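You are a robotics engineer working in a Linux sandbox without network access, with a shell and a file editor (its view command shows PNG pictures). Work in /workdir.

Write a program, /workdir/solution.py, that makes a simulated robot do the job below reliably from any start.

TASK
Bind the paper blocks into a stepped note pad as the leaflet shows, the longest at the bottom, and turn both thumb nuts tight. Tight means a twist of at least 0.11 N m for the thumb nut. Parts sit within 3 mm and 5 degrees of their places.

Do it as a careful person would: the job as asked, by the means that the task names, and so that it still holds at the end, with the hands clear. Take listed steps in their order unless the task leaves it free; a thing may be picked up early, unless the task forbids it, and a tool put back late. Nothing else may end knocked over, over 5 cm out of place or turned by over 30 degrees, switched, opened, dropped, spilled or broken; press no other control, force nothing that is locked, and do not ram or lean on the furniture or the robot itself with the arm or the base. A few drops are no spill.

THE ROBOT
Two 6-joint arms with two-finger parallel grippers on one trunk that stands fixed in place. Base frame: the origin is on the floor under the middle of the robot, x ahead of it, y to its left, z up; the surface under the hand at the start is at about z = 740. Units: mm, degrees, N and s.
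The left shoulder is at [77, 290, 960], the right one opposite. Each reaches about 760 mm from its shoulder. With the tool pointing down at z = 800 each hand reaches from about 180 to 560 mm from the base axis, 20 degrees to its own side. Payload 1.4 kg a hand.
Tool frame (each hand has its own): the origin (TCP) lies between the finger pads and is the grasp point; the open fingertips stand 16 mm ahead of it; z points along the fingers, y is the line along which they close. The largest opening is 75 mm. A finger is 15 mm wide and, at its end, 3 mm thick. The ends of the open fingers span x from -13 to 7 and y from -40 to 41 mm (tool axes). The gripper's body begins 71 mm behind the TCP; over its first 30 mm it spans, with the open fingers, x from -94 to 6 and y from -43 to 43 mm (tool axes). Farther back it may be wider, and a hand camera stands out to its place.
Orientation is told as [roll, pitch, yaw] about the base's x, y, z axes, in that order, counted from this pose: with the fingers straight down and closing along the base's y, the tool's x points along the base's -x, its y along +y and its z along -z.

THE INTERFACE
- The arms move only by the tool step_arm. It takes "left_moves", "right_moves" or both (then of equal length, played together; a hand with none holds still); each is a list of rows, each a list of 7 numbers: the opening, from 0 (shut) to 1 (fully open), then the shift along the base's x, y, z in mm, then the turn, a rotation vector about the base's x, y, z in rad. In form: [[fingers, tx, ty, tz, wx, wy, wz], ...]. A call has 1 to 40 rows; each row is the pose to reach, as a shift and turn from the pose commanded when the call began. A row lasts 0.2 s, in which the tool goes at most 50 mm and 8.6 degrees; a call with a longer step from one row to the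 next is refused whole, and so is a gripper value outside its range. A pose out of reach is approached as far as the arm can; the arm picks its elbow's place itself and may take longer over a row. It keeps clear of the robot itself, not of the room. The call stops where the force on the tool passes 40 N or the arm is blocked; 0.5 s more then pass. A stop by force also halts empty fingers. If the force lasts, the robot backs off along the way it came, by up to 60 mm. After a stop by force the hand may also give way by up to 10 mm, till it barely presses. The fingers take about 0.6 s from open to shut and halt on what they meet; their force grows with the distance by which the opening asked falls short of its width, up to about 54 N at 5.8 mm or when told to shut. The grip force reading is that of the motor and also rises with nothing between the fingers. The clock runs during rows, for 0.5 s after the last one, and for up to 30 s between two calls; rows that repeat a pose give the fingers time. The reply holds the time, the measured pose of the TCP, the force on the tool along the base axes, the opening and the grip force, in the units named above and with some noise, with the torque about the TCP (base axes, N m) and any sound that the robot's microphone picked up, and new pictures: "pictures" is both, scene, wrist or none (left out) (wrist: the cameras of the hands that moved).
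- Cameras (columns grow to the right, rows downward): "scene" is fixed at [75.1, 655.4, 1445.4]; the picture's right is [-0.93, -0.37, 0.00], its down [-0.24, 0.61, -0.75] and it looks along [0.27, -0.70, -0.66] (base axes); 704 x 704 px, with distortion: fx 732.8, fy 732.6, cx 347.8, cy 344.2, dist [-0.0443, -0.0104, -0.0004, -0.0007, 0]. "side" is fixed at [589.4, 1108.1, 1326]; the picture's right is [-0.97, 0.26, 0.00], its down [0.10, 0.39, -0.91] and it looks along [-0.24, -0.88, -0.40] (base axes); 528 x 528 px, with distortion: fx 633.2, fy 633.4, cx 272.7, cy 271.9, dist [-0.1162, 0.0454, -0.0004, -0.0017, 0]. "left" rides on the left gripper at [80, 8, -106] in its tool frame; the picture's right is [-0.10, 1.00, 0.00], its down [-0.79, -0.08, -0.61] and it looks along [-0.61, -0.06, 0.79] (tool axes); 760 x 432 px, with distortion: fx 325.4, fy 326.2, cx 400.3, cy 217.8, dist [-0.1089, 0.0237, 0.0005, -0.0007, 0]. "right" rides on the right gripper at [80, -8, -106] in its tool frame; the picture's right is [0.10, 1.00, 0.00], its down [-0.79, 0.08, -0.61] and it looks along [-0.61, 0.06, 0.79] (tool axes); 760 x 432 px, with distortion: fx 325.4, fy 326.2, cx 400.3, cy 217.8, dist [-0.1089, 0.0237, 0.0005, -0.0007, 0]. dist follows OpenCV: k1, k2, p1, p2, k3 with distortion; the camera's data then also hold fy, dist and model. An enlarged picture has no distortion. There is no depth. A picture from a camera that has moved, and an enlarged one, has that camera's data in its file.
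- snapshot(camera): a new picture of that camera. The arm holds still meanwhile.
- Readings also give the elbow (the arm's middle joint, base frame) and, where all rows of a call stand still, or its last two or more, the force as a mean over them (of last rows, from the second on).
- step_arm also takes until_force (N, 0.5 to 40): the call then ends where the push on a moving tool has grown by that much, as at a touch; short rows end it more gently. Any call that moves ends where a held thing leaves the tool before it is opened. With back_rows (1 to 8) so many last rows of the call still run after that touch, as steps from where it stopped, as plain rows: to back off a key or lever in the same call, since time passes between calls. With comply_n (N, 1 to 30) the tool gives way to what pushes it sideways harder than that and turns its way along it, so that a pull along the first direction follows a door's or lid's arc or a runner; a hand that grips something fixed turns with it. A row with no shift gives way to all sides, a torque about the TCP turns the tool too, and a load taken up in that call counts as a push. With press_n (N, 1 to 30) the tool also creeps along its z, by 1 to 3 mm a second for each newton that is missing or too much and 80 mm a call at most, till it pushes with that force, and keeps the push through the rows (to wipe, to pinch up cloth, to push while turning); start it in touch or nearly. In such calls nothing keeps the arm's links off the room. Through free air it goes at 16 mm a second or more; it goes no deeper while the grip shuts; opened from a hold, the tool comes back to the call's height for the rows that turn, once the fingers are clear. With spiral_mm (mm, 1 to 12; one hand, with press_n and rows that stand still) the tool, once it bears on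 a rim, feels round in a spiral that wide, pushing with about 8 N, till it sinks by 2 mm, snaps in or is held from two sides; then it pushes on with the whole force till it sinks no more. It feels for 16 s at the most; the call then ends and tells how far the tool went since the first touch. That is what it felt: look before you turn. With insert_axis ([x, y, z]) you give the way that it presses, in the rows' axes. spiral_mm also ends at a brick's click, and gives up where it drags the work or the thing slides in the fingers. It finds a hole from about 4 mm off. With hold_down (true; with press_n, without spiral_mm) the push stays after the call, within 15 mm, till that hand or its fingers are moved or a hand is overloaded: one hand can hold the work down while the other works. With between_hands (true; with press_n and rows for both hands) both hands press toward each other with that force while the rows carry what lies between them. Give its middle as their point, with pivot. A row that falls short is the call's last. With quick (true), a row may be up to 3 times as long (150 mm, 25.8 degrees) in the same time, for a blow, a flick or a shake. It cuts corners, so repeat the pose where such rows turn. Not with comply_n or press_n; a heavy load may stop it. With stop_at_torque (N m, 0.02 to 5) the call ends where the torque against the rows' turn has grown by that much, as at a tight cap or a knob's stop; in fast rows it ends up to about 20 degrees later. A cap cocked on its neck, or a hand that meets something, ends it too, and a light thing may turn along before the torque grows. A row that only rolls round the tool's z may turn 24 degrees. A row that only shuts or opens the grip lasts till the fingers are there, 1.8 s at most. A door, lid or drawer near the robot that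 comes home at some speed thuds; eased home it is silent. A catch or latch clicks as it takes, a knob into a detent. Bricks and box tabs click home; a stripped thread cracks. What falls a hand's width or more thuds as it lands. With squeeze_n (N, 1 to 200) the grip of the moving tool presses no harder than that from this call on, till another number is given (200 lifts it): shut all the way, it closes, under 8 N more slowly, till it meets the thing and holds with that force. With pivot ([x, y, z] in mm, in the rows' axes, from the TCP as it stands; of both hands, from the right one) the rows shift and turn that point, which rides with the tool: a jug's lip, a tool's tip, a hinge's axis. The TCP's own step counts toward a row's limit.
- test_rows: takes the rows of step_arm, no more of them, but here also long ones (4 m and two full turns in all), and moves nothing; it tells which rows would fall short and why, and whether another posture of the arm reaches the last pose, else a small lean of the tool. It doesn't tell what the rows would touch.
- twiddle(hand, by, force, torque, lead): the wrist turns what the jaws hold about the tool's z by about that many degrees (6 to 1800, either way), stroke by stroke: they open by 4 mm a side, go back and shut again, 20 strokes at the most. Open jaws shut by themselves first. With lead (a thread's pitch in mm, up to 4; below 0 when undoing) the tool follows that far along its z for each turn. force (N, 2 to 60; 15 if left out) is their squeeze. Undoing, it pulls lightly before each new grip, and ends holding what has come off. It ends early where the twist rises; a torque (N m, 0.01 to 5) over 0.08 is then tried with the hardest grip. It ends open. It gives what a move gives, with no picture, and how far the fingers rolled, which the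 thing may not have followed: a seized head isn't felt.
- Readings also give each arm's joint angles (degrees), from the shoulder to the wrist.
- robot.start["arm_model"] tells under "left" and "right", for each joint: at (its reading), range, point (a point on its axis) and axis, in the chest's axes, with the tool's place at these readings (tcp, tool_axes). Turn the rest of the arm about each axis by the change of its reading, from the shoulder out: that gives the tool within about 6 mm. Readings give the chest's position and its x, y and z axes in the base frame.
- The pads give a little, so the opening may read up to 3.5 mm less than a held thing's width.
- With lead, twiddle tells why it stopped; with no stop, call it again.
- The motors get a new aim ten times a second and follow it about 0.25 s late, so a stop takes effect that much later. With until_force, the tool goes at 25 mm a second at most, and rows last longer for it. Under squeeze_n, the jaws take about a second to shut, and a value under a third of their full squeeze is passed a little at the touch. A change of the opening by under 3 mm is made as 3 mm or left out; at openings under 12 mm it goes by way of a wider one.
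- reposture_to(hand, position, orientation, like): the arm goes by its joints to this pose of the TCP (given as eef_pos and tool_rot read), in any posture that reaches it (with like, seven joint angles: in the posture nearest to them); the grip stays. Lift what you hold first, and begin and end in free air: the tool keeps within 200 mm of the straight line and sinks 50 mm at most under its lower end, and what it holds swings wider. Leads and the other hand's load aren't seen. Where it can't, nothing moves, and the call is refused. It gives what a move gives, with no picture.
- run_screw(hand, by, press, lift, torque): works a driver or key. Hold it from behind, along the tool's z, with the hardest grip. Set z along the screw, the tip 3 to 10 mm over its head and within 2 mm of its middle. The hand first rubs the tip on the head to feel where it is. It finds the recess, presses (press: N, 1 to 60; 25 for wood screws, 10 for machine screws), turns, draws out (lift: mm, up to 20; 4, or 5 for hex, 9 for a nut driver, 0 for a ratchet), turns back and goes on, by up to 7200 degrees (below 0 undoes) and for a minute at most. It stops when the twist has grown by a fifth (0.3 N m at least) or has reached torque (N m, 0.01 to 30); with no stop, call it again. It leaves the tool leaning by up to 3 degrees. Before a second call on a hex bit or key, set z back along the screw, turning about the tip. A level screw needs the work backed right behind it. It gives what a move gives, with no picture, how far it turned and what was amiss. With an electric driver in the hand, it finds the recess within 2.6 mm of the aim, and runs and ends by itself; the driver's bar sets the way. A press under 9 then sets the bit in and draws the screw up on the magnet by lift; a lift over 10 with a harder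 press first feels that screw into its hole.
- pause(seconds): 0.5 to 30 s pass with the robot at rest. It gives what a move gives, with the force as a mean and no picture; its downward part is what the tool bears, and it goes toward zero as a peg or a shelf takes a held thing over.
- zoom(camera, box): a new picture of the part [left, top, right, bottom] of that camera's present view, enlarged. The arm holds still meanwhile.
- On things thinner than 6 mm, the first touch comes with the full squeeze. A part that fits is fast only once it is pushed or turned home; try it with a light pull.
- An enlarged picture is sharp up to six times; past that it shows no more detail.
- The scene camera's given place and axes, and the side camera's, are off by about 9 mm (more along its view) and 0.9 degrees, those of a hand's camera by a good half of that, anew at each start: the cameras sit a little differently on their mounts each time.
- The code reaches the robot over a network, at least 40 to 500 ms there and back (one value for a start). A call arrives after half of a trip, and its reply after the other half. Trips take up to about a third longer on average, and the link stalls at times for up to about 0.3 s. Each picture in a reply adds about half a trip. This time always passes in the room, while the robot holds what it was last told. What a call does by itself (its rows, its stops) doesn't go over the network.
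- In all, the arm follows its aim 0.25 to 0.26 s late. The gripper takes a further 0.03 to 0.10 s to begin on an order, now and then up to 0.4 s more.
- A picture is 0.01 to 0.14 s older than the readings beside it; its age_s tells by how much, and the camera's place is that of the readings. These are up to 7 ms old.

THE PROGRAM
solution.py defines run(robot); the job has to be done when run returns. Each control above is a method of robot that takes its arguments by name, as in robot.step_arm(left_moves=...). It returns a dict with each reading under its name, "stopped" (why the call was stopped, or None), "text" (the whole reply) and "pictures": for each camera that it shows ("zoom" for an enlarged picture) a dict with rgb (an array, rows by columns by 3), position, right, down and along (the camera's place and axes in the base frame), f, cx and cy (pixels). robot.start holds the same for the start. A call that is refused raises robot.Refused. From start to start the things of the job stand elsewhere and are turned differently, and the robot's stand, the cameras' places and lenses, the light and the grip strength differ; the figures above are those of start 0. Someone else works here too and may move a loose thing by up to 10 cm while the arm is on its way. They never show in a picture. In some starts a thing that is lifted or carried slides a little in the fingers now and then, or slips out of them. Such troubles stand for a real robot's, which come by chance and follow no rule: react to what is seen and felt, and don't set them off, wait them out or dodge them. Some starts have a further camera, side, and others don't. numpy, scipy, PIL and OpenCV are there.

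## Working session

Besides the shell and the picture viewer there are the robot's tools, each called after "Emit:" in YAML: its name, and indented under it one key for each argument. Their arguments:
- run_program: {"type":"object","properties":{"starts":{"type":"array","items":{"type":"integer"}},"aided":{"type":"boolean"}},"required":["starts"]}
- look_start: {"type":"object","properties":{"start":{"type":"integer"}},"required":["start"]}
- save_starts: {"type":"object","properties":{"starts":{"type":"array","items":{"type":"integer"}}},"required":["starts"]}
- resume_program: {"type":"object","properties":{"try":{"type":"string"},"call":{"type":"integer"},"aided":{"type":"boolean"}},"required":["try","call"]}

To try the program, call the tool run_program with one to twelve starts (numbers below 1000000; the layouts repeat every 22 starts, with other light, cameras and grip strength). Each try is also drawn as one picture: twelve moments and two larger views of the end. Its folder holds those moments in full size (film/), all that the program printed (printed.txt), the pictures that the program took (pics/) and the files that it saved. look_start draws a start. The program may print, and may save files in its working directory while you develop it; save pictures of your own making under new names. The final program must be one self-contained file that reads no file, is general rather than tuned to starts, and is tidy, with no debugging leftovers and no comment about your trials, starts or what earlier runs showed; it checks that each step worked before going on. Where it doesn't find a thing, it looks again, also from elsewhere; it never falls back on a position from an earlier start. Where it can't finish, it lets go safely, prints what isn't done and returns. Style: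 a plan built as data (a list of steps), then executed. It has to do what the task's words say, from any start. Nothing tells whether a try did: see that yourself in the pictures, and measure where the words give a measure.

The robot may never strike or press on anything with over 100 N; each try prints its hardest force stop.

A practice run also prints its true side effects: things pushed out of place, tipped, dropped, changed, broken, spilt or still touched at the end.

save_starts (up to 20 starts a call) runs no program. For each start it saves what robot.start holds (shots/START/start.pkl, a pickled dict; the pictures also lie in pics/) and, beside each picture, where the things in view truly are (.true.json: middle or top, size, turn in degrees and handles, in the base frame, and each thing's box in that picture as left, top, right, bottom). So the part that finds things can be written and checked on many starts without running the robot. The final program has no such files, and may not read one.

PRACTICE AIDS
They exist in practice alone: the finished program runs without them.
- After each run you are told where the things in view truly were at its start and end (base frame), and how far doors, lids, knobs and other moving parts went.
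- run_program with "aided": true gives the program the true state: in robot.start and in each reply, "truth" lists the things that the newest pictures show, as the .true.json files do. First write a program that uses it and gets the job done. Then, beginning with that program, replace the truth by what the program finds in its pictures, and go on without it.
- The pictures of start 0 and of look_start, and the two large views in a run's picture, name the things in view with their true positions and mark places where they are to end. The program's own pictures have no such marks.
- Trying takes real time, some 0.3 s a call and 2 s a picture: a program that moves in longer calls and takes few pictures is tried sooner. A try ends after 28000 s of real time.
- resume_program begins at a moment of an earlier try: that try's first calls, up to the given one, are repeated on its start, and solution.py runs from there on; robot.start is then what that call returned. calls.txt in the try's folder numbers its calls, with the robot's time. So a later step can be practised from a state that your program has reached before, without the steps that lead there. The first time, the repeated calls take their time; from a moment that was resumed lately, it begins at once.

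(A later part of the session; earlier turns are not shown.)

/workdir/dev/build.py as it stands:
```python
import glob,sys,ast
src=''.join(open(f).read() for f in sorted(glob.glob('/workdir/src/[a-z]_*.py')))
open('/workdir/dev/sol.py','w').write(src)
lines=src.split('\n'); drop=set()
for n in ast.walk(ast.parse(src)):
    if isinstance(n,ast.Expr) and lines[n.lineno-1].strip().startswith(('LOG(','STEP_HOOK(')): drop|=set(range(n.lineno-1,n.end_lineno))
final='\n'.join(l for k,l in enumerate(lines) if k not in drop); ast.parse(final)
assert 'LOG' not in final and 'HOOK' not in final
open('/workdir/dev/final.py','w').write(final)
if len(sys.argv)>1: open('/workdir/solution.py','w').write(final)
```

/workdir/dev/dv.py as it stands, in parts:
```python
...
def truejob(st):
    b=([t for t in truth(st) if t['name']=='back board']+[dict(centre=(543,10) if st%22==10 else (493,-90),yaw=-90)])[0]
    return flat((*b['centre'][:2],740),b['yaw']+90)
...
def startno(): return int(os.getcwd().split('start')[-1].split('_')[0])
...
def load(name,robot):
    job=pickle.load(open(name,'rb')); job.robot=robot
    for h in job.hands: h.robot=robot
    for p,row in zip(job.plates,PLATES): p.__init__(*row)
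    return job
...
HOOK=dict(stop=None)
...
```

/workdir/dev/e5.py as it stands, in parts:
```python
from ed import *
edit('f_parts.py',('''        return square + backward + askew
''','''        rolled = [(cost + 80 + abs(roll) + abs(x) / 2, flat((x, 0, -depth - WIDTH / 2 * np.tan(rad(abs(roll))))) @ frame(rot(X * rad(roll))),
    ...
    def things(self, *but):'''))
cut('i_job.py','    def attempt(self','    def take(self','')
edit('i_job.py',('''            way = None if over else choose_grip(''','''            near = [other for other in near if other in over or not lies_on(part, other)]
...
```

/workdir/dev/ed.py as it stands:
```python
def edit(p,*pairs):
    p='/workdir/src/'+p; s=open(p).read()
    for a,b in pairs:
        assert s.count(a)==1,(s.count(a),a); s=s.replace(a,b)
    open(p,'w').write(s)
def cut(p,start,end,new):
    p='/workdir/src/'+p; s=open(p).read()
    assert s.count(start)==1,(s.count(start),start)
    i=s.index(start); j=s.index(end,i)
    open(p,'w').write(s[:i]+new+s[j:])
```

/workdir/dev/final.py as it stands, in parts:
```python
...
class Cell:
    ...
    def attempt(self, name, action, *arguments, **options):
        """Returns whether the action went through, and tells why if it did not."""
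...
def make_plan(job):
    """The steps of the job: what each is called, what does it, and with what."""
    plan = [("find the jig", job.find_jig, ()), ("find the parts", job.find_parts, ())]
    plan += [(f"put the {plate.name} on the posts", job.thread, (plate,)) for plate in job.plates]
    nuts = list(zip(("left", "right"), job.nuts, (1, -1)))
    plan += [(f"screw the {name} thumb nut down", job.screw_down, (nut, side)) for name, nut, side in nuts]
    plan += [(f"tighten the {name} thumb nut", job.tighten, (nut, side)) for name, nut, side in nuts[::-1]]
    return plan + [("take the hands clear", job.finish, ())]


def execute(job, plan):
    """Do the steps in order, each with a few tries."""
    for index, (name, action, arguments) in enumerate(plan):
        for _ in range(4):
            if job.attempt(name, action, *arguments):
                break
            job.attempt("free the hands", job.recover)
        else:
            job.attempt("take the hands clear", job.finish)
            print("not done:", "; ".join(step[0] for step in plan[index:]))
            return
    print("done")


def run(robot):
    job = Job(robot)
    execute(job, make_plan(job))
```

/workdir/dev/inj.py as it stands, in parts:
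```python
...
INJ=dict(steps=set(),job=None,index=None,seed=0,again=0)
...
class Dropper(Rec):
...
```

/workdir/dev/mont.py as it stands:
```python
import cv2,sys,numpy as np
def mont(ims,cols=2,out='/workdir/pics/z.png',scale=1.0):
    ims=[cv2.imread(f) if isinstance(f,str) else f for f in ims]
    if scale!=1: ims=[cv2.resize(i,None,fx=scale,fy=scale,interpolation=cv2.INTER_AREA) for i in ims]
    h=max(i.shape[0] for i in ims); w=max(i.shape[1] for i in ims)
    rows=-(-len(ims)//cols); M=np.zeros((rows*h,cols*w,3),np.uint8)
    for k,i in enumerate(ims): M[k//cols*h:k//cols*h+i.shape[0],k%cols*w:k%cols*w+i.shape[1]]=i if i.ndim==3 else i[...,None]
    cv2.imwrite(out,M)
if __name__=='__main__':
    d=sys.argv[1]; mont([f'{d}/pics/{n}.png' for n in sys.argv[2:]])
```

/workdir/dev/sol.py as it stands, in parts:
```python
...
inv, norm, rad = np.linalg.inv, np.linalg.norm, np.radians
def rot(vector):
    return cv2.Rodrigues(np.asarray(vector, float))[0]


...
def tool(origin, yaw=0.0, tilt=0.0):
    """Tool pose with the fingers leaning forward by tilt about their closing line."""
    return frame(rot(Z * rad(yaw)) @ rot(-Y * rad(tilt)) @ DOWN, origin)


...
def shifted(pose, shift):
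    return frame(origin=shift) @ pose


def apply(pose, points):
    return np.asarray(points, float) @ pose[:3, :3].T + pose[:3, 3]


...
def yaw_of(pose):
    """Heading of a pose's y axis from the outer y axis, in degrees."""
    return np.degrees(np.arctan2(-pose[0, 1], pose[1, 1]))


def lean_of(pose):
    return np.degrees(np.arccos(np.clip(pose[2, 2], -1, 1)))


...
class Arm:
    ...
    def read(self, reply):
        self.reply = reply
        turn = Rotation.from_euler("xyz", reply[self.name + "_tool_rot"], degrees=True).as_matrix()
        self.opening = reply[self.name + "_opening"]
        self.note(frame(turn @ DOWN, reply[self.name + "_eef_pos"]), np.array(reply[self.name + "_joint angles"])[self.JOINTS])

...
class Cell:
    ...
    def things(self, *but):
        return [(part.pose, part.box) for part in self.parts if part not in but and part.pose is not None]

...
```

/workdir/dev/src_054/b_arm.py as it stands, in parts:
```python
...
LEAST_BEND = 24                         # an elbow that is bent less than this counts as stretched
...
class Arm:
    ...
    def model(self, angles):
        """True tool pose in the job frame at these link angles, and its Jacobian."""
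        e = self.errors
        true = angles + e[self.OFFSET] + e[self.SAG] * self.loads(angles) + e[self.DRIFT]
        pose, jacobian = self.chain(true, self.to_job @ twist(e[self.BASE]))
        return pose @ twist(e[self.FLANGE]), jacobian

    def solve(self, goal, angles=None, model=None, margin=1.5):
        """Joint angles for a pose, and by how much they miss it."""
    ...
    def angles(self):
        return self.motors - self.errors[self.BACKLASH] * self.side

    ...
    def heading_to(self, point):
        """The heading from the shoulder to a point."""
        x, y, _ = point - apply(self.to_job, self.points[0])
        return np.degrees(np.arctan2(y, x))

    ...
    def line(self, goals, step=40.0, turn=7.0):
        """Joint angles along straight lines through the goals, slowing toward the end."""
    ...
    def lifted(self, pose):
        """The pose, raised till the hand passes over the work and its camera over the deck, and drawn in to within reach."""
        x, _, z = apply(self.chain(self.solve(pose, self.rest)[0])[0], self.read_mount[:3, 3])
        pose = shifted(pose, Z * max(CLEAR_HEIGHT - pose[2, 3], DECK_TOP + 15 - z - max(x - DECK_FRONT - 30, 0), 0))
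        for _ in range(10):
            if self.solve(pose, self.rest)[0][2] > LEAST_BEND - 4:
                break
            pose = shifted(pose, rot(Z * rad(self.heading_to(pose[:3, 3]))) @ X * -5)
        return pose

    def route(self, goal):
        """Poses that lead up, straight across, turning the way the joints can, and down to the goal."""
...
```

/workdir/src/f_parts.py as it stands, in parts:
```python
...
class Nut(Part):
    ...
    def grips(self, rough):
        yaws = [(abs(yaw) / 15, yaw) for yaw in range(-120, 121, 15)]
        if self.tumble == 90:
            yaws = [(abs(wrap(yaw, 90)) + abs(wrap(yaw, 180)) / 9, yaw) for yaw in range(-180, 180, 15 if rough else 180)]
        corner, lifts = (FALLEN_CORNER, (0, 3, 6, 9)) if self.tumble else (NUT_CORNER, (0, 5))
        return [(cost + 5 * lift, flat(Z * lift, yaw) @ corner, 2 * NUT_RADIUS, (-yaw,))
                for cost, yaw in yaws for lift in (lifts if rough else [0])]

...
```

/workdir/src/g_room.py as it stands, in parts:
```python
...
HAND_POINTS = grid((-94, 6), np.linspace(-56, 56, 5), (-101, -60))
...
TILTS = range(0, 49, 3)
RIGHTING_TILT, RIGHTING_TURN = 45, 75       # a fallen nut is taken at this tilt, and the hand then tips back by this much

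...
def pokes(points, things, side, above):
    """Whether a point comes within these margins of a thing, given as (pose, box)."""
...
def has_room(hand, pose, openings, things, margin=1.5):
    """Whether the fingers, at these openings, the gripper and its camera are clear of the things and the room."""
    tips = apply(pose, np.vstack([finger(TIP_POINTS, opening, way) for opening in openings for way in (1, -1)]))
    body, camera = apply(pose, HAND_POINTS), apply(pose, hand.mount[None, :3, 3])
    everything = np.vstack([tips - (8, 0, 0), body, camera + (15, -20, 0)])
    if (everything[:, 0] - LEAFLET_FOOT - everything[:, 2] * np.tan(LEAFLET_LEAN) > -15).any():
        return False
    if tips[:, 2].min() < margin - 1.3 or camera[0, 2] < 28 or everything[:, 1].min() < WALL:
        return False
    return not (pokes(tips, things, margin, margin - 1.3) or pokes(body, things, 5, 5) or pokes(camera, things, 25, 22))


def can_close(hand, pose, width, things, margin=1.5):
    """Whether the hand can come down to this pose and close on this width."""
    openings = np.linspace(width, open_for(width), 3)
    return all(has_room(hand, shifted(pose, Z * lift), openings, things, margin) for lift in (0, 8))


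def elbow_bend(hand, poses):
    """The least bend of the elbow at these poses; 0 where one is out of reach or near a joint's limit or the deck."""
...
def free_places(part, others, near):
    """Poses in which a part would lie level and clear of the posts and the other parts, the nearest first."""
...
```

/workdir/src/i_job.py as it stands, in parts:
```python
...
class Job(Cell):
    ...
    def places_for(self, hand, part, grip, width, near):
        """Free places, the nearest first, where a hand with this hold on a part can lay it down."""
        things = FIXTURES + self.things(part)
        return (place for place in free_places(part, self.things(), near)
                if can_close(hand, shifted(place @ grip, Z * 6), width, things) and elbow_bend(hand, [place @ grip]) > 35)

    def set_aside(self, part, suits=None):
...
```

View /workdir/runs/060_start212/film.png

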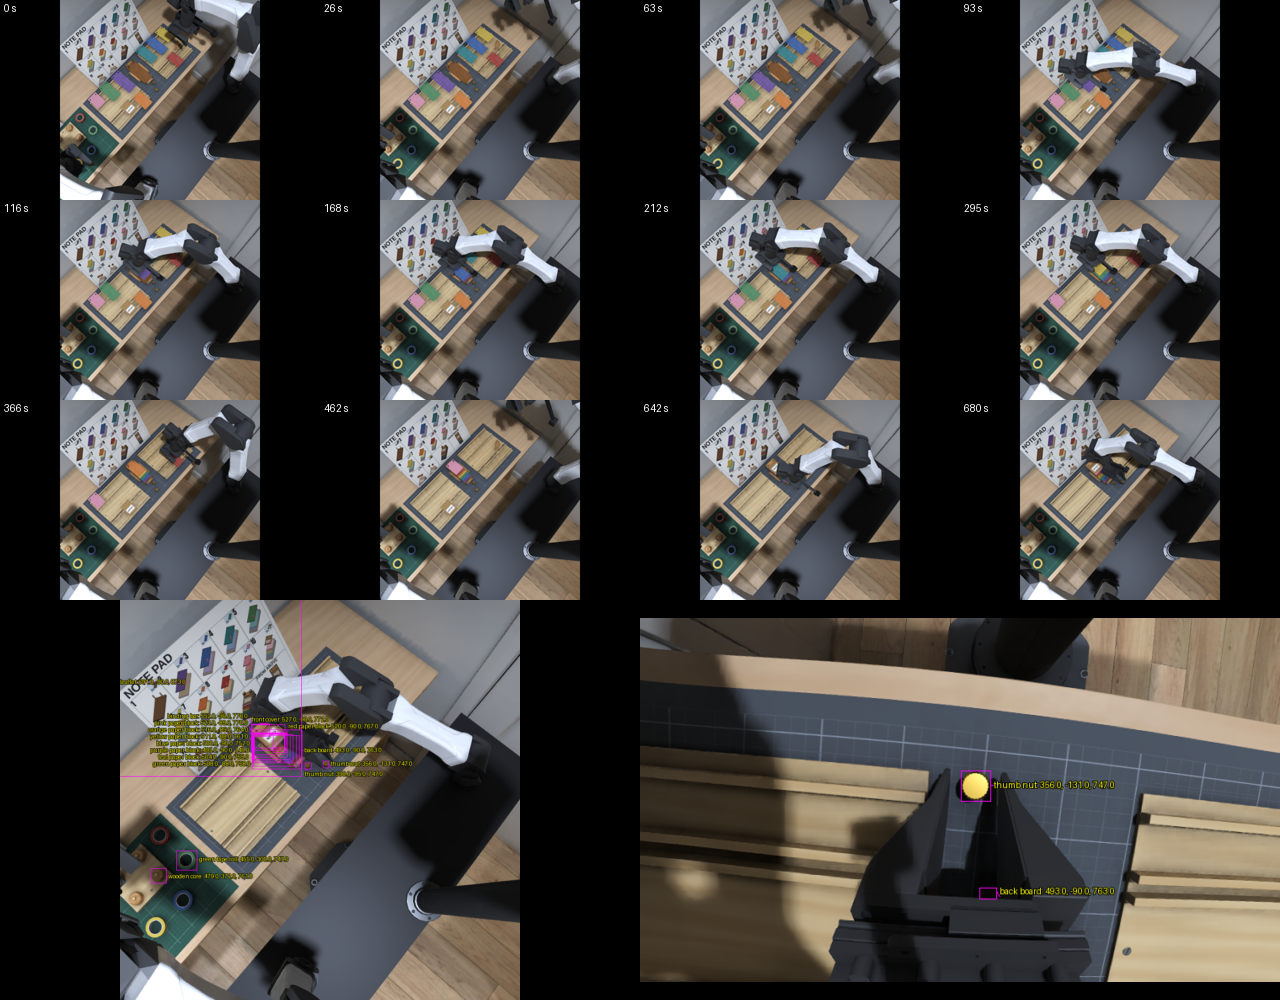

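```bash
cd /workdir; python3 - <<'E'
import sys; sys.path.insert(0,'dev')
from ed import *
edit('g_room.py',('RIGHTING_TILT, RIGHTING_TURN = 45, 75 ','RIGHTING_TILT, RIGHTING_TURN = 45, 69 '))
edit('b_arm.py',('''            if self.solve(pose, self.rest)[0][2] > LEAST_BEND - 4:
                break
            pose = shifted(pose, rot(Z * rad(self.heading_to(pose[:3, 3]))) @ X * -5)
        return pose
''','''            angles, miss = self.solve(pose, self.rest)
            if angles[2] > LEAST_BEND - 4:
                return pose if miss < 4 else self.model(angles)[0]
            pose = shifted(pose, rot(Z * rad(self.heading_to(pose[:3, 3]))) @ X * -5)
        return pose
'''))
edit('i_job.py',('''        return (place for place in free_places(part, self.things(), near)
                if can_close(hand, shifted(place @ grip, Z * 6), width, things) and elbow_bend(hand, [place @ grip]) > 35)
''','''        for place in free_places(part, self.things(), near):
            low, high = (shifted(place @ grip, Z * lift) for lift in (6, 60))
            if can_close(hand, low, width, things) and elbow_bend(hand, [low, high]) > 35:
                yield place
'''))
E
python3 dev/build.py; grep -h -A14 "^right" runs/060*/log.txt | grep -E "^right|^grip|identify.*True" | cut -c1-120 | awk '{print}' | python3 -c "
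import sys,re,collections
c=collections.Counter(); st=None
for l in sys.stdin:
    if l.startswith('right'): t=l.split()[3]; g=None
    elif l.startswith('grip') and ' 45.00 ' in l: g='back' if '[2.' in l else 'fore'
    elif l.startswith('identify') and g: c[t,g,l.split()[-1]]+=1; g=None
print(c)"
cd dev; python3 - <<'E'
from dv import *
job=load('/workdir/runs/060_start212/job12.pkl',None)
h=job.hands[1]
h.motors=np.array([21.6, 68.9, 59.7, 82.1, 77.5, 17.6]); print(h.pose[:3,3],180-lean_of(h.pose))
print(apply(h.pose,HAND_POINTS).round())
goal=h.to_job @ tool((380, 20 - 320, 1200), 0, 50)
r=h.route(goal); print([ (p[:3,3].round(),round(180-lean_of(p))) for p in r]); path=h.line(r); print(np.array([np.r_[h.model(a)[0][:3,3],a] for a in path]).round()[:12])
E
```

```text
Counter()
[-134.93  -39.57   26.53] 31.34577089049938
[[  -1.  -93.   64.]
 [ -23.  -94.   29.]
 [  -2.  -65.   64.]
 [ -23.  -66.   29.]
 [  -2.  -37.   64.]
 [ -23.  -38.   29.]
 [  -3.   -9.   64.]
 [ -24.  -10.   29.]
 [  -3.   19.   64.]
 [ -24.   18.   28.]
 [ -87.  -94.  116.]
 [-108.  -95.   81.]
 [ -87.  -66.  116.]
 [-108.  -67.   81.]
 [ -88.  -38.  116.]
 [-109.  -39.   81.]
 [ -88.  -10.  116.]
 [-109.  -11.   81.]
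 [ -88.   18.  116.]
 [-110.   17.   81.]]
[(array([-126.,  -36.,   78.]), 28), (array([-125.,  -65.,  141.]), 16), (array([-123.,  -94.,  205.]), 7), (array([-122., -124.,  269.]), 12), (array([-120., -153.,  333.]), 24), (array([-119., -182.,  396.]), 37), (array([-117., -211.,  460.]), 50)]
[[-131.  -38.   52.   22.   65.   60.   84.   77.   18.]
 [-126.  -36.   78.   22.   62.   59.   86.   77.   18.]
 [-126.  -51.  109.   20.   51.   69.   81.   79.   16.]
 [-125.  -65.  141.   18.   41.   76.   77.   79.   15.]
 [-124.  -80.  173.   16.   32.   81.   75.   81.   14.]
 [-123.  -94.  205.   15.   24.   84.   74.   82.   12.]
 [-123. -109.  237.   13.   17.   86.   73.   83.   11.]
 [-122. -124.  269.   11.   11.   86.   73.   84.    9.]
 [-121. -138.  301.    9.    5.   85.   72.   85.    8.]
 [-120. -153.  333.    7.    1.   83.   72.   86.    7.]
 [-120. -167.  364.    5.   -3.   81.   72.   87.    5.]
 [-119. -182.  396.    3.   -6.   78.   71.   88.    4.]]
```

```bash
cd /workdir; python3 - <<'E'
import sys; sys.path.insert(0,'dev')
from ed import *
edit('g_room.py',('pokes(body, things, 5, 5)','pokes(body, things, 6, 13)'))
E
python3 dev/build.py
cat > dev/rt.py <<'E'
import sys,glob,collections
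c=collections.Counter()
for f in sum([glob.glob('/workdir/runs/%s*/log.txt'%a) for a in sys.argv[1:]],[]):
    t=g=None; insp=False
    for l in open(f):
        w=l.split()
        if l.startswith('right'): t=w[3]; g=None
        elif l.startswith('grip') and t and abs(float(w[4])-45)<.1: g='back' if '[2.' in l else 'fore'
        elif l.startswith('!!') or l.startswith('=='): t=g=None
        elif l.startswith('identify') and 'True' in l and g: c[t,g,w[-1]]+=1; t=g=None
print(c)
E
python3 dev/rt.py 059 060; cd dev;  (timeout 550 python3 w7.py 177 180 > /tmp/a.txt 2>&1 &  timeout 550 python3 w6.py 181 182 184 187 > /tmp/b.txt 2>&1; wait); cat /tmp/a.txt /tmp/b.txt | cut -c1-150 | grep -v " ok " ; grep -c " ok " /tmp/a.txt /tmp/b.txt; head -9 /tmp/b.txt
```

```text
Counter({('90', 'fore', '0'): 8, ('180', 'fore', '90'): 5, ('90', 'back', '180'): 3})
177 [485.  10. 740.] -0.0
180 [535.  55. 740.] -0.0
181 [540.  65. 740.] -0.0
182 [540.  60. 740.] 1.9999999999999996
   90 (31,89,4,170) FAIL the thumb nut cannot be picked up 4s l t18 h-10 (-120,0,60) l t45 h-120 FLIP>180 (-150,-20,-0) l t45 h-0 FLIP>90 (-120,20,60)
   180 (-152,118,1,-0) FAIL the thumb nut cannot be picked up 3s l t45 h-0 FLIP>90 (-120,-0,60) l t45 h-120 FLIP>180 (-150,-20,-0) l t45 h-0 FLIP>90 (
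184 [490.  70. 740.] -0.0
187 [485. -35. 740.] -0.0
   180 (-104,-39,1,-0) FAIL the thumb nut cannot be picked up 1s r t45 h-0 FLIP>90 (-120,0,-60) r t45 h120 FLIP>180 (-160,0,-0) r t45 h15 FLIP>90 (-12
   180 (-101,-30,1,-0) FAIL the thumb nut cannot be picked up 1s r t45 h-0 FLIP>90 (-120,0,-60) r t45 h120 FLIP>180 (-160,0,-0) r t45 h15 FLIP>90 (-12
/tmp/a.txt:20
/tmp/b.txt:28
181 [540.  65. 740.] -0.0
   180 (-13,100,4,-0) ok 6s l t45 h-0 FLIP>90 (-120,-0,60) l t45 h60 FLIP>0 (-150,-20,-0) l t36 h-0
   90 (29,-11,34,-49) ok 5s l t45 h-49 FLIP>0 (-120,0,-0) l t36 h-0
   90 (-54,102,4,131) ok 7s l t12 h41 (-120,0,-0) l t45 h-0 FLIP>0 (-150,-20,-0) l t36 h-0
   90 (-99,19,1,20) ok 6s l t45 h20 FLIP>0 (-150,0,-0) l t36 h-0
   180 (-29,-84,4,-0) ok 6s r t45 h-0 FLIP>90 (-120,0,-60) l t45 h-60 FLIP>0 (-150,-20,-0) l t36 h-0
   90 (-115,100,4,-69) ok 6s l t12 h6 (-120,0,-0) l t45 h-0 FLIP>0 (-150,-20,-0) l t36 h-0
   90 (-115,26,1,-87) ok 7s l t12 h-87 (-120,-20,-0) l t45 h-0 FLIP>0 (-120,20,-0) l t36 h-0
   90 (-19,-102,4,-67) ok 5s r t45 h113 FLIP>180 (-120,0,-0) l t45 h-0 FLIP>90 (-150,-20,30) l t45 h30 FLIP>0 (-120,20,-0) l t36 h-0
```

```bash
cd /workdir; python3 - <<'E'
import sys; sys.path.insert(0,'dev')
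from ed import *
edit('f_parts.py',('for yaw in range(-180, 180, 15 if rough else 180)]','for yaw in (range(-180, 180, 15) if rough else [0])]'))
E
python3 dev/build.py; cd dev;  (timeout 550 python3 w7.py 177 180 178 179 > /tmp/a.txt 2>&1 &  timeout 550 python3 w6.py 181 182 184 187 188 > /tmp/b.txt 2>&1; wait); cat /tmp/a.txt /tmp/b.txt | cut -c1-190 | grep -v " ok " ; grep -c " ok " /tmp/a.txt /tmp/b.txt; sed -n 10,27p /tmp/b.txt
```

```text
177 [485.  10. 740.] -0.0
180 [535.  55. 740.] -0.0
   90 (61,-165,4,-155) FAIL there is no way to take the thumb nut 66s 
178 [480. -30. 740.] -0.0
179 [ 462.6  -309.13  740.  ] -44.0
181 [540.  65. 740.] -0.0
182 [540.  60. 740.] 1.9999999999999996
184 [490.  70. 740.] -0.0
187 [485. -35. 740.] -0.0
188 [490.  20. 740.] 1.9999999999999996
/tmp/a.txt:31
/tmp/b.txt:40
182 [540.  60. 740.] 1.9999999999999996
   180 (-127,-47,1,-0) ok 5s r t45 h-0 FLIP>90 (-120,0,-60) l t45 h-60 FLIP>0 (-150,-20,-0) l t36 h-0
   90 (31,89,4,170) ok 8s l t18 h-10 (-120,20,60) l t45 h60 FLIP>0 (-120,-20,-0) l t36 h-0
   90 (-163,-109,1,5) ok 5s r t45 h5 FLIP>0 (-120,-0,-0) l t36 h-0
   90 (-34,-88,4,154) ok 18s r t21 h-26 (-160,-140,-60) r t45 h-60 FLIP>0 (-120,-0,-0) l t36 h-0
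   180 (-152,118,1,-0) ok 6s l t45 h-0 FLIP>90 (-120,-0,60) l t12 h-120 (-150,-20,30) l t45 h30 FLIP>0 (-120,20,-0) l t36 h-0
   90 (-43,111,4,41) ok 7s l t45 h41 FLIP>0 (-120,0,-0) l t36 h-0
   90 (-54,-108,4,-79) ok 7s r t12 h11 (-120,0,-0) l t45 h-0 FLIP>0 (-150,-20,-0) l t36 h-0
   90 (88,-125,1,151) ok 39s r t36 h1 (-20,-180,90) r t45 h90 FLIP>0 (-120,-0,-0) l t36 h-0
184 [490.  70. 740.] -0.0
   180 (-165,22,1,-0) ok 4s l t45 h-30 FLIP>90 (-120,0,60) l t12 h-120 (-120,-40,30) l t45 h30 FLIP>0 (-120,0,-0) l t24 h-0
   90 (-168,-78,1,-76) ok 4s r t12 h104 (-120,0,-30) l t45 h-30 FLIP>0 (-160,20,-0) l t24 h-0
   90 (-56,113,4,-151) ok 4s l t12 h29 (-120,0,30) l t45 h30 FLIP>0 (-160,20,-0) l t24 h-0
   90 (44,-80,4,75) ok 4s r t27 h75 (-120,0,-0) l t45 h-0 FLIP>0 (-160,20,-0) l t24 h-0
   180 (1,-60,1,-0) ok 5s l t45 h-75 FLIP>90 (-120,0,60) l t12 h-120 (-120,-40,30) l t45 h30 FLIP>0 (-120,0,-0) l t24 h-0
   90 (-158,41,1,64) ok 4s l t12 h-116 (-120,0,30) l t45 h30 FLIP>0 (-160,20,-0) l t24 h-0
   90 (-114,8,1,-76) ok 3s l t12 h-76 (-150,0,-0) l t45 h-0 FLIP>0 (-140,40,-0) l t24 h-0
   90 (-44,-99,4,-134) ok 3s r t12 h46 (-120,0,-30) l t45 h-30 FLIP>0 (-160,20,-0) l t24 h-0
```

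```bash
cd /workdir; tail -12 /tmp/a.txt | cut -c1-150; head -12 runs/053_start179/log.txt | cut -c1-150; cat runs/053_start179/printed.txt; cd dev; python3 -c "
from dv import *
print(truejob(179))
job=load('/workdir/runs/053_start179/job12.pkl',None)
for h in job.hands: print(h.name,inv(h.to_job)[:3,3],yaw_of(inv(h.to_job)),h.errors[12:18])
"
```

```text
   90 (-39,60,1,28) ok 6s l t12 h28 y-0 z4 (-150,0,-0) r t45 h-0 y-0 z1 FLIP>0 (-120,-40,-0) r t33 h-0 y-0 z6
   90 (76,60,1,-3) ok 7s l t33 h-63 y-60 z2 (-150,0,-0) r t45 h-0 y-0 z1 FLIP>0 (-120,-40,-0) r t33 h-0 y-0 z6
   90 (-116,-94,4,38) ok 5s r t12 h8 y-30 z2 (-150,0,-0) r t45 h-0 y-0 z1 FLIP>0 (-120,-40,-0) r t33 h-0 y-0 z6
   90 (-63,109,4,60) ok 5s l t12 h0 y-60 z2 (-150,0,-0) r t45 h-0 y-0 z1 FLIP>0 (-120,-40,-0) r t33 h-0 y-0 z6
   90 (-91,-24,1,-92) ok 5s r t15 h-2 y90 z4 (-150,0,-0) r t45 h-0 y-0 z1 FLIP>0 (-120,-40,-0) r t33 h-0 y-0 z6
   90 (-78,36,1,-122) ok 8s l t30 h-32 y90 z2 (-140,-20,-60) r t12 h120 y-180 z2 (-140,40,-30) l t45 h-30 y-0 z1 FLIP>0 (-150,-20,-0) r t33 h-0 y-0 z6
   90 (8,-89,4,-30) ok 5s r t12 h-30 y-0 z10 (-150,0,-0) r t45 h-0 y-0 z1 FLIP>0 (-120,-40,-0) r t33 h-0 y-0 z6
   90 (8,136,4,-54) ok 4s l t12 h-54 y-0 z10 (-150,0,-0) r t45 h-0 y-0 z1 FLIP>0 (-120,-40,-0) r t33 h-0 y-0 z6
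   90 (-117,-126,4,120) ok 7s r t12 h0 y-120 z2 (-150,-20,60) r t45 h60 y-0 z1 FLIP>0 (-150,20,-0) r t33 h-0 y-0 z6
179 [ 462.6  -309.13  740.  ] -44.0
   90 (-49,42,1,-48) ok 85s l t48 h-33 y15 z10 (-120,0,-0) r t45 h-0 y-0 z1 FLIP>0 (-160,0,-0) r t12 h-0 y-0 z6
   90 (31,-110,4,83) ok 97s r t12 h-7 y-90 z2 (-120,0,60) r t45 h60 y-0 z1 FLIP>0 (-160,0,-0) r t12 h-0 y-0 z6
== 0 find the jig  call 0 t 0  
jig   (np.float64(0.87), [463.0, -309.0], -44) (np.float64(0.48), [399.0, -13.0], -42) (np.float64(0.44), [322.0, 238.0], 44) (np.float64(0.38), [434.
mount   [  79.1    7.1 -105.6] [  79.2    6.9 -105.3]
fingers   left 0.79
  creep   [ 0.3  0.3  0.3  0.  -0.   0. ]
mount   [  79.4   -7.2 -107.5] [  79.4   -7.5 -107.2]
fingers   right 0.66
  creep   [-0.5  0.5  0.   0.   0.   0.1]
== 1 find the parts  call 15 t 76  
  creep   [-0.4  0.3  0.2 -0.   0.   0. ]
   sides   [51 -1 59 61]
   sides   [ 7 58 53]
done
[[   0.71    0.71    0.    462.  ]
 [  -0.71    0.71    0.   -306.  ]
 [   0.      0.      1.    740.  ]
 [   0.      0.      0.      1.  ]]
left [ 462.6  -309.13  740.  ] -44.0 [-1.35 -4.02 -2.42  0.01 -0.01  0.  ]
right [ 462.6  -309.13  740.  ] -44.0 [  8.63 -13.42  -3.25  -0.    -0.01   0.  ]
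```

```bash
cd /workdir; python3 - <<'E'
import glob,re
for f in sorted(glob.glob('runs/060*/log.txt')):
    L=open(f).read().split('\n'); out=[]
    for i,l in enumerate(L):
        if l.startswith('== 13'):
            for m in L[i+1:i+8]:
                if 'way up' in m or m.startswith('identify'): out.append(m.strip()[:70])
    print(f[5:17],' | '.join(out))
E
cat dev/w5.py | head -40; cd dev; timeout 500 python3 w5.py 2>&1 | tail -100 | cut -c1-170 | grep -v "^ok" | tail -30
```

```text
060_start202 way up   0/-0:0.57 90/90:0.32 90/-0:0.32 90/-15:0.31 | identify #135 thumb  True share 0.81 col 0.69 marks 0.48 [-181.3   10.
060_start203 way up   0/-0:0.51 90/105:0.29 90/180:0.27 90/-0:0.27 | identify #102 thumb  True share 0.73 col 0.54 marks 0.53 [-182.8   54.
060_start204 way up   0/-0:0.51 90/90:0.28 90/15:0.26 90/180:0.25 | identify #101 thumb  True share 0.77 col 0.90 marks 0.48 [-154.3   31.
060_start205 way up   0/-0:0.51 90/90:0.29 90/-15:0.29 90/-0:0.28 | identify #109 thumb  True share 0.75 col 0.85 marks 0.55 [-131.1   16.
060_start206 way up   0/-0:0.55 90/-30:0.35 90/-15:0.33 90/150:0.33 | identify #110 thumb  True share 0.83 col 0.83 marks 0.45 [-183.6  -20.
060_start207 
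060_start208 way up   0/-0:0.57 90/-15:0.29 90/15:0.29 90/-0:0.29 | identify #110 thumb  True share 0.76 col 0.62 marks 0.38 [-185.2 -101.
060_start209 way up   0/-0:0.57 90/60:0.34 90/75:0.33 180/-0:0.33 | identify #104 thumb  True share 0.75 col 0.88 marks 0.43 [-24.4  53.5 
060_start210 way up   0/-0:0.50 90/165:0.29 180/-0:0.28 90/-15:0.27 | identify #114 thumb  True share 0.77 col 0.82 marks 0.32 [-165.2  -47.
060_start211 way up   0/-0:0.63 90/30:0.35 90/135:0.35 90/45:0.34 | identify #118 thumb  True share 0.77 col 0.87 marks 0.58 [-187.4   37.
060_start212 
060_start213 way up   0/-0:0.49 90/180:0.29 180/-0:0.28 90/15:0.28 | identify #99 thumb  True share 0.76 col 0.99 marks 0.34 [-126.5   13.3
from w2 import *
L=[]
sol.LOG=lambda *a:L.append(a)
class H:
    def close_up(s,v,pts):
        k=np.clip(((np.ptp(v.project(pts),axis=0)+24)/(760,432)).max(),1/6,1); s.px=v.focal[0]/k/norm(v.pose[:3,3]-pts.mean(0))
        return scaled(s.z,s.c,s.px)
for run,n,v,z,c,t in D[int(sys.argv[1])::2]:
    job=Job.__new__(Job); nut=Nut(); nut.shaken=True; h=H(); h.z,h.c=z,c
    job.parts=trueparts(int(run.split('start')[1]))+[nut]
    if not run.startswith('057'):
        lv=8
        for p in job.parts[:-1]: p.pose=flat(np.array([POST_X,0,lv])-p.holes); lv+=p.thickness
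    cs=candidates(nut,v,4)
    ok=[(k,s,g) for k,(s,g) in enumerate(cs) if norm(v.project(apply(g,Z*8))-v.project(c+Z*8))<20]
    if not ok: print(run,n,t['tilt'],'NO CAND'); continue
    k,s,g=ok[0]; L.clear(); f=job.identify(nut,h,v,g); 
    if not L: print(run,n,'early out'); continue
    a=L[-1]
    print(run[4:],n,t['tilt'],'c%d %.1f px %.1f'%(k,s,h.px),*L[0][4:7],'|',int(f),'sh %.2f col %.2f mk %.2f'%(a[6],a[8],a[10]),(a[3][:3,3]-c).round(1),'' if abs(nut.tumble-t['tilt'])<20 else 'BAD')
Traceback (most recent call last):
  File "/workdir/dev/w5.py", line 8, in <module>
    for run,n,v,z,c,t in D[int(sys.argv[1])::2]:
                               ~~~~~~~~^^^
IndexError: list index out of range
```

```bash
cd /workdir; python3 - <<'E'
import sys; sys.path.insert(0,'dev')
from ed import *
edit('i_job.py',('''    plan += [(f"tighten the {name} thumb nut", job.tighten, (nut, side)) for name, nut, side in nuts[::-1]]
    return plan + [("take the hands clear", job.finish, ())]
''','''    return plan + [(f"tighten the {name} thumb nut", job.tighten, (nut, side)) for name, nut, side in nuts[::-1]]
'''),('''    """Do the steps in order, each with a few tries."""''','''    """Do the steps in order, each with a few tries. Returns the names of those that are left undone."""'''),
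('''            job.attempt("take the hands clear", job.finish)
            print("not done:", "; ".join(step[0] for step in plan[index:]))
            return
    print("done")
''','''            return [step[0] for step in plan[index:]]
    return []
'''),('''    execute(job, make_plan(job))
''','''    undone = execute(job, make_plan(job)) + execute(job, [("take the hands clear", job.finish, ())])
    print("not done: " + "; ".join(undone) if undone else "done")
'''))
E
python3 dev/build.py; tail -32 dev/final.py
cat > dev/ni.py <<'E'
import sys; sys.path.insert(0,'/workdir/dev')
from inj import *
def run(robot):
    INJ.update(seed=4,steps={2+(7*startno())%10,12,13}); HOOK.update(most=6)
    try: sol.run(Dropper(robot))
    except Stop: pass
E
cp dev/ni.py solution.py
```

```text
                hand.let_go()

    def finish(self):
        for hand in self.hands:
            self.park(hand)


def make_plan(job):
    """The steps of the job: what each is called, what does it, and with what."""
    plan = [("find the jig", job.find_jig, ()), ("find the parts", job.find_parts, ())]
    plan += [(f"put the {plate.name} on the posts", job.thread, (plate,)) for plate in job.plates]
    nuts = list(zip(("left", "right"), job.nuts, (1, -1)))
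    plan += [(f"screw the {name} thumb nut down", job.screw_down, (nut, side)) for name, nut, side in nuts]
    return plan + [(f"tighten the {name} thumb nut", job.tighten, (nut, side)) for name, nut, side in nuts[::-1]]


def execute(job, plan):
    """Do the steps in order, each with a few tries. Returns the names of those that are left undone."""
    for index, (name, action, arguments) in enumerate(plan):
        for _ in range(4):
            if job.attempt(name, action, *arguments):
                break
            job.attempt("free the hands", job.recover)
        else:
            return [step[0] for step in plan[index:]]
    return []


def run(robot):
    job = Job(robot)
    undone = execute(job, make_plan(job)) + execute(job, [("take the hands clear", job.finish, ())])
    print("not done: " + "; ".join(undone) if undone else "done")
```

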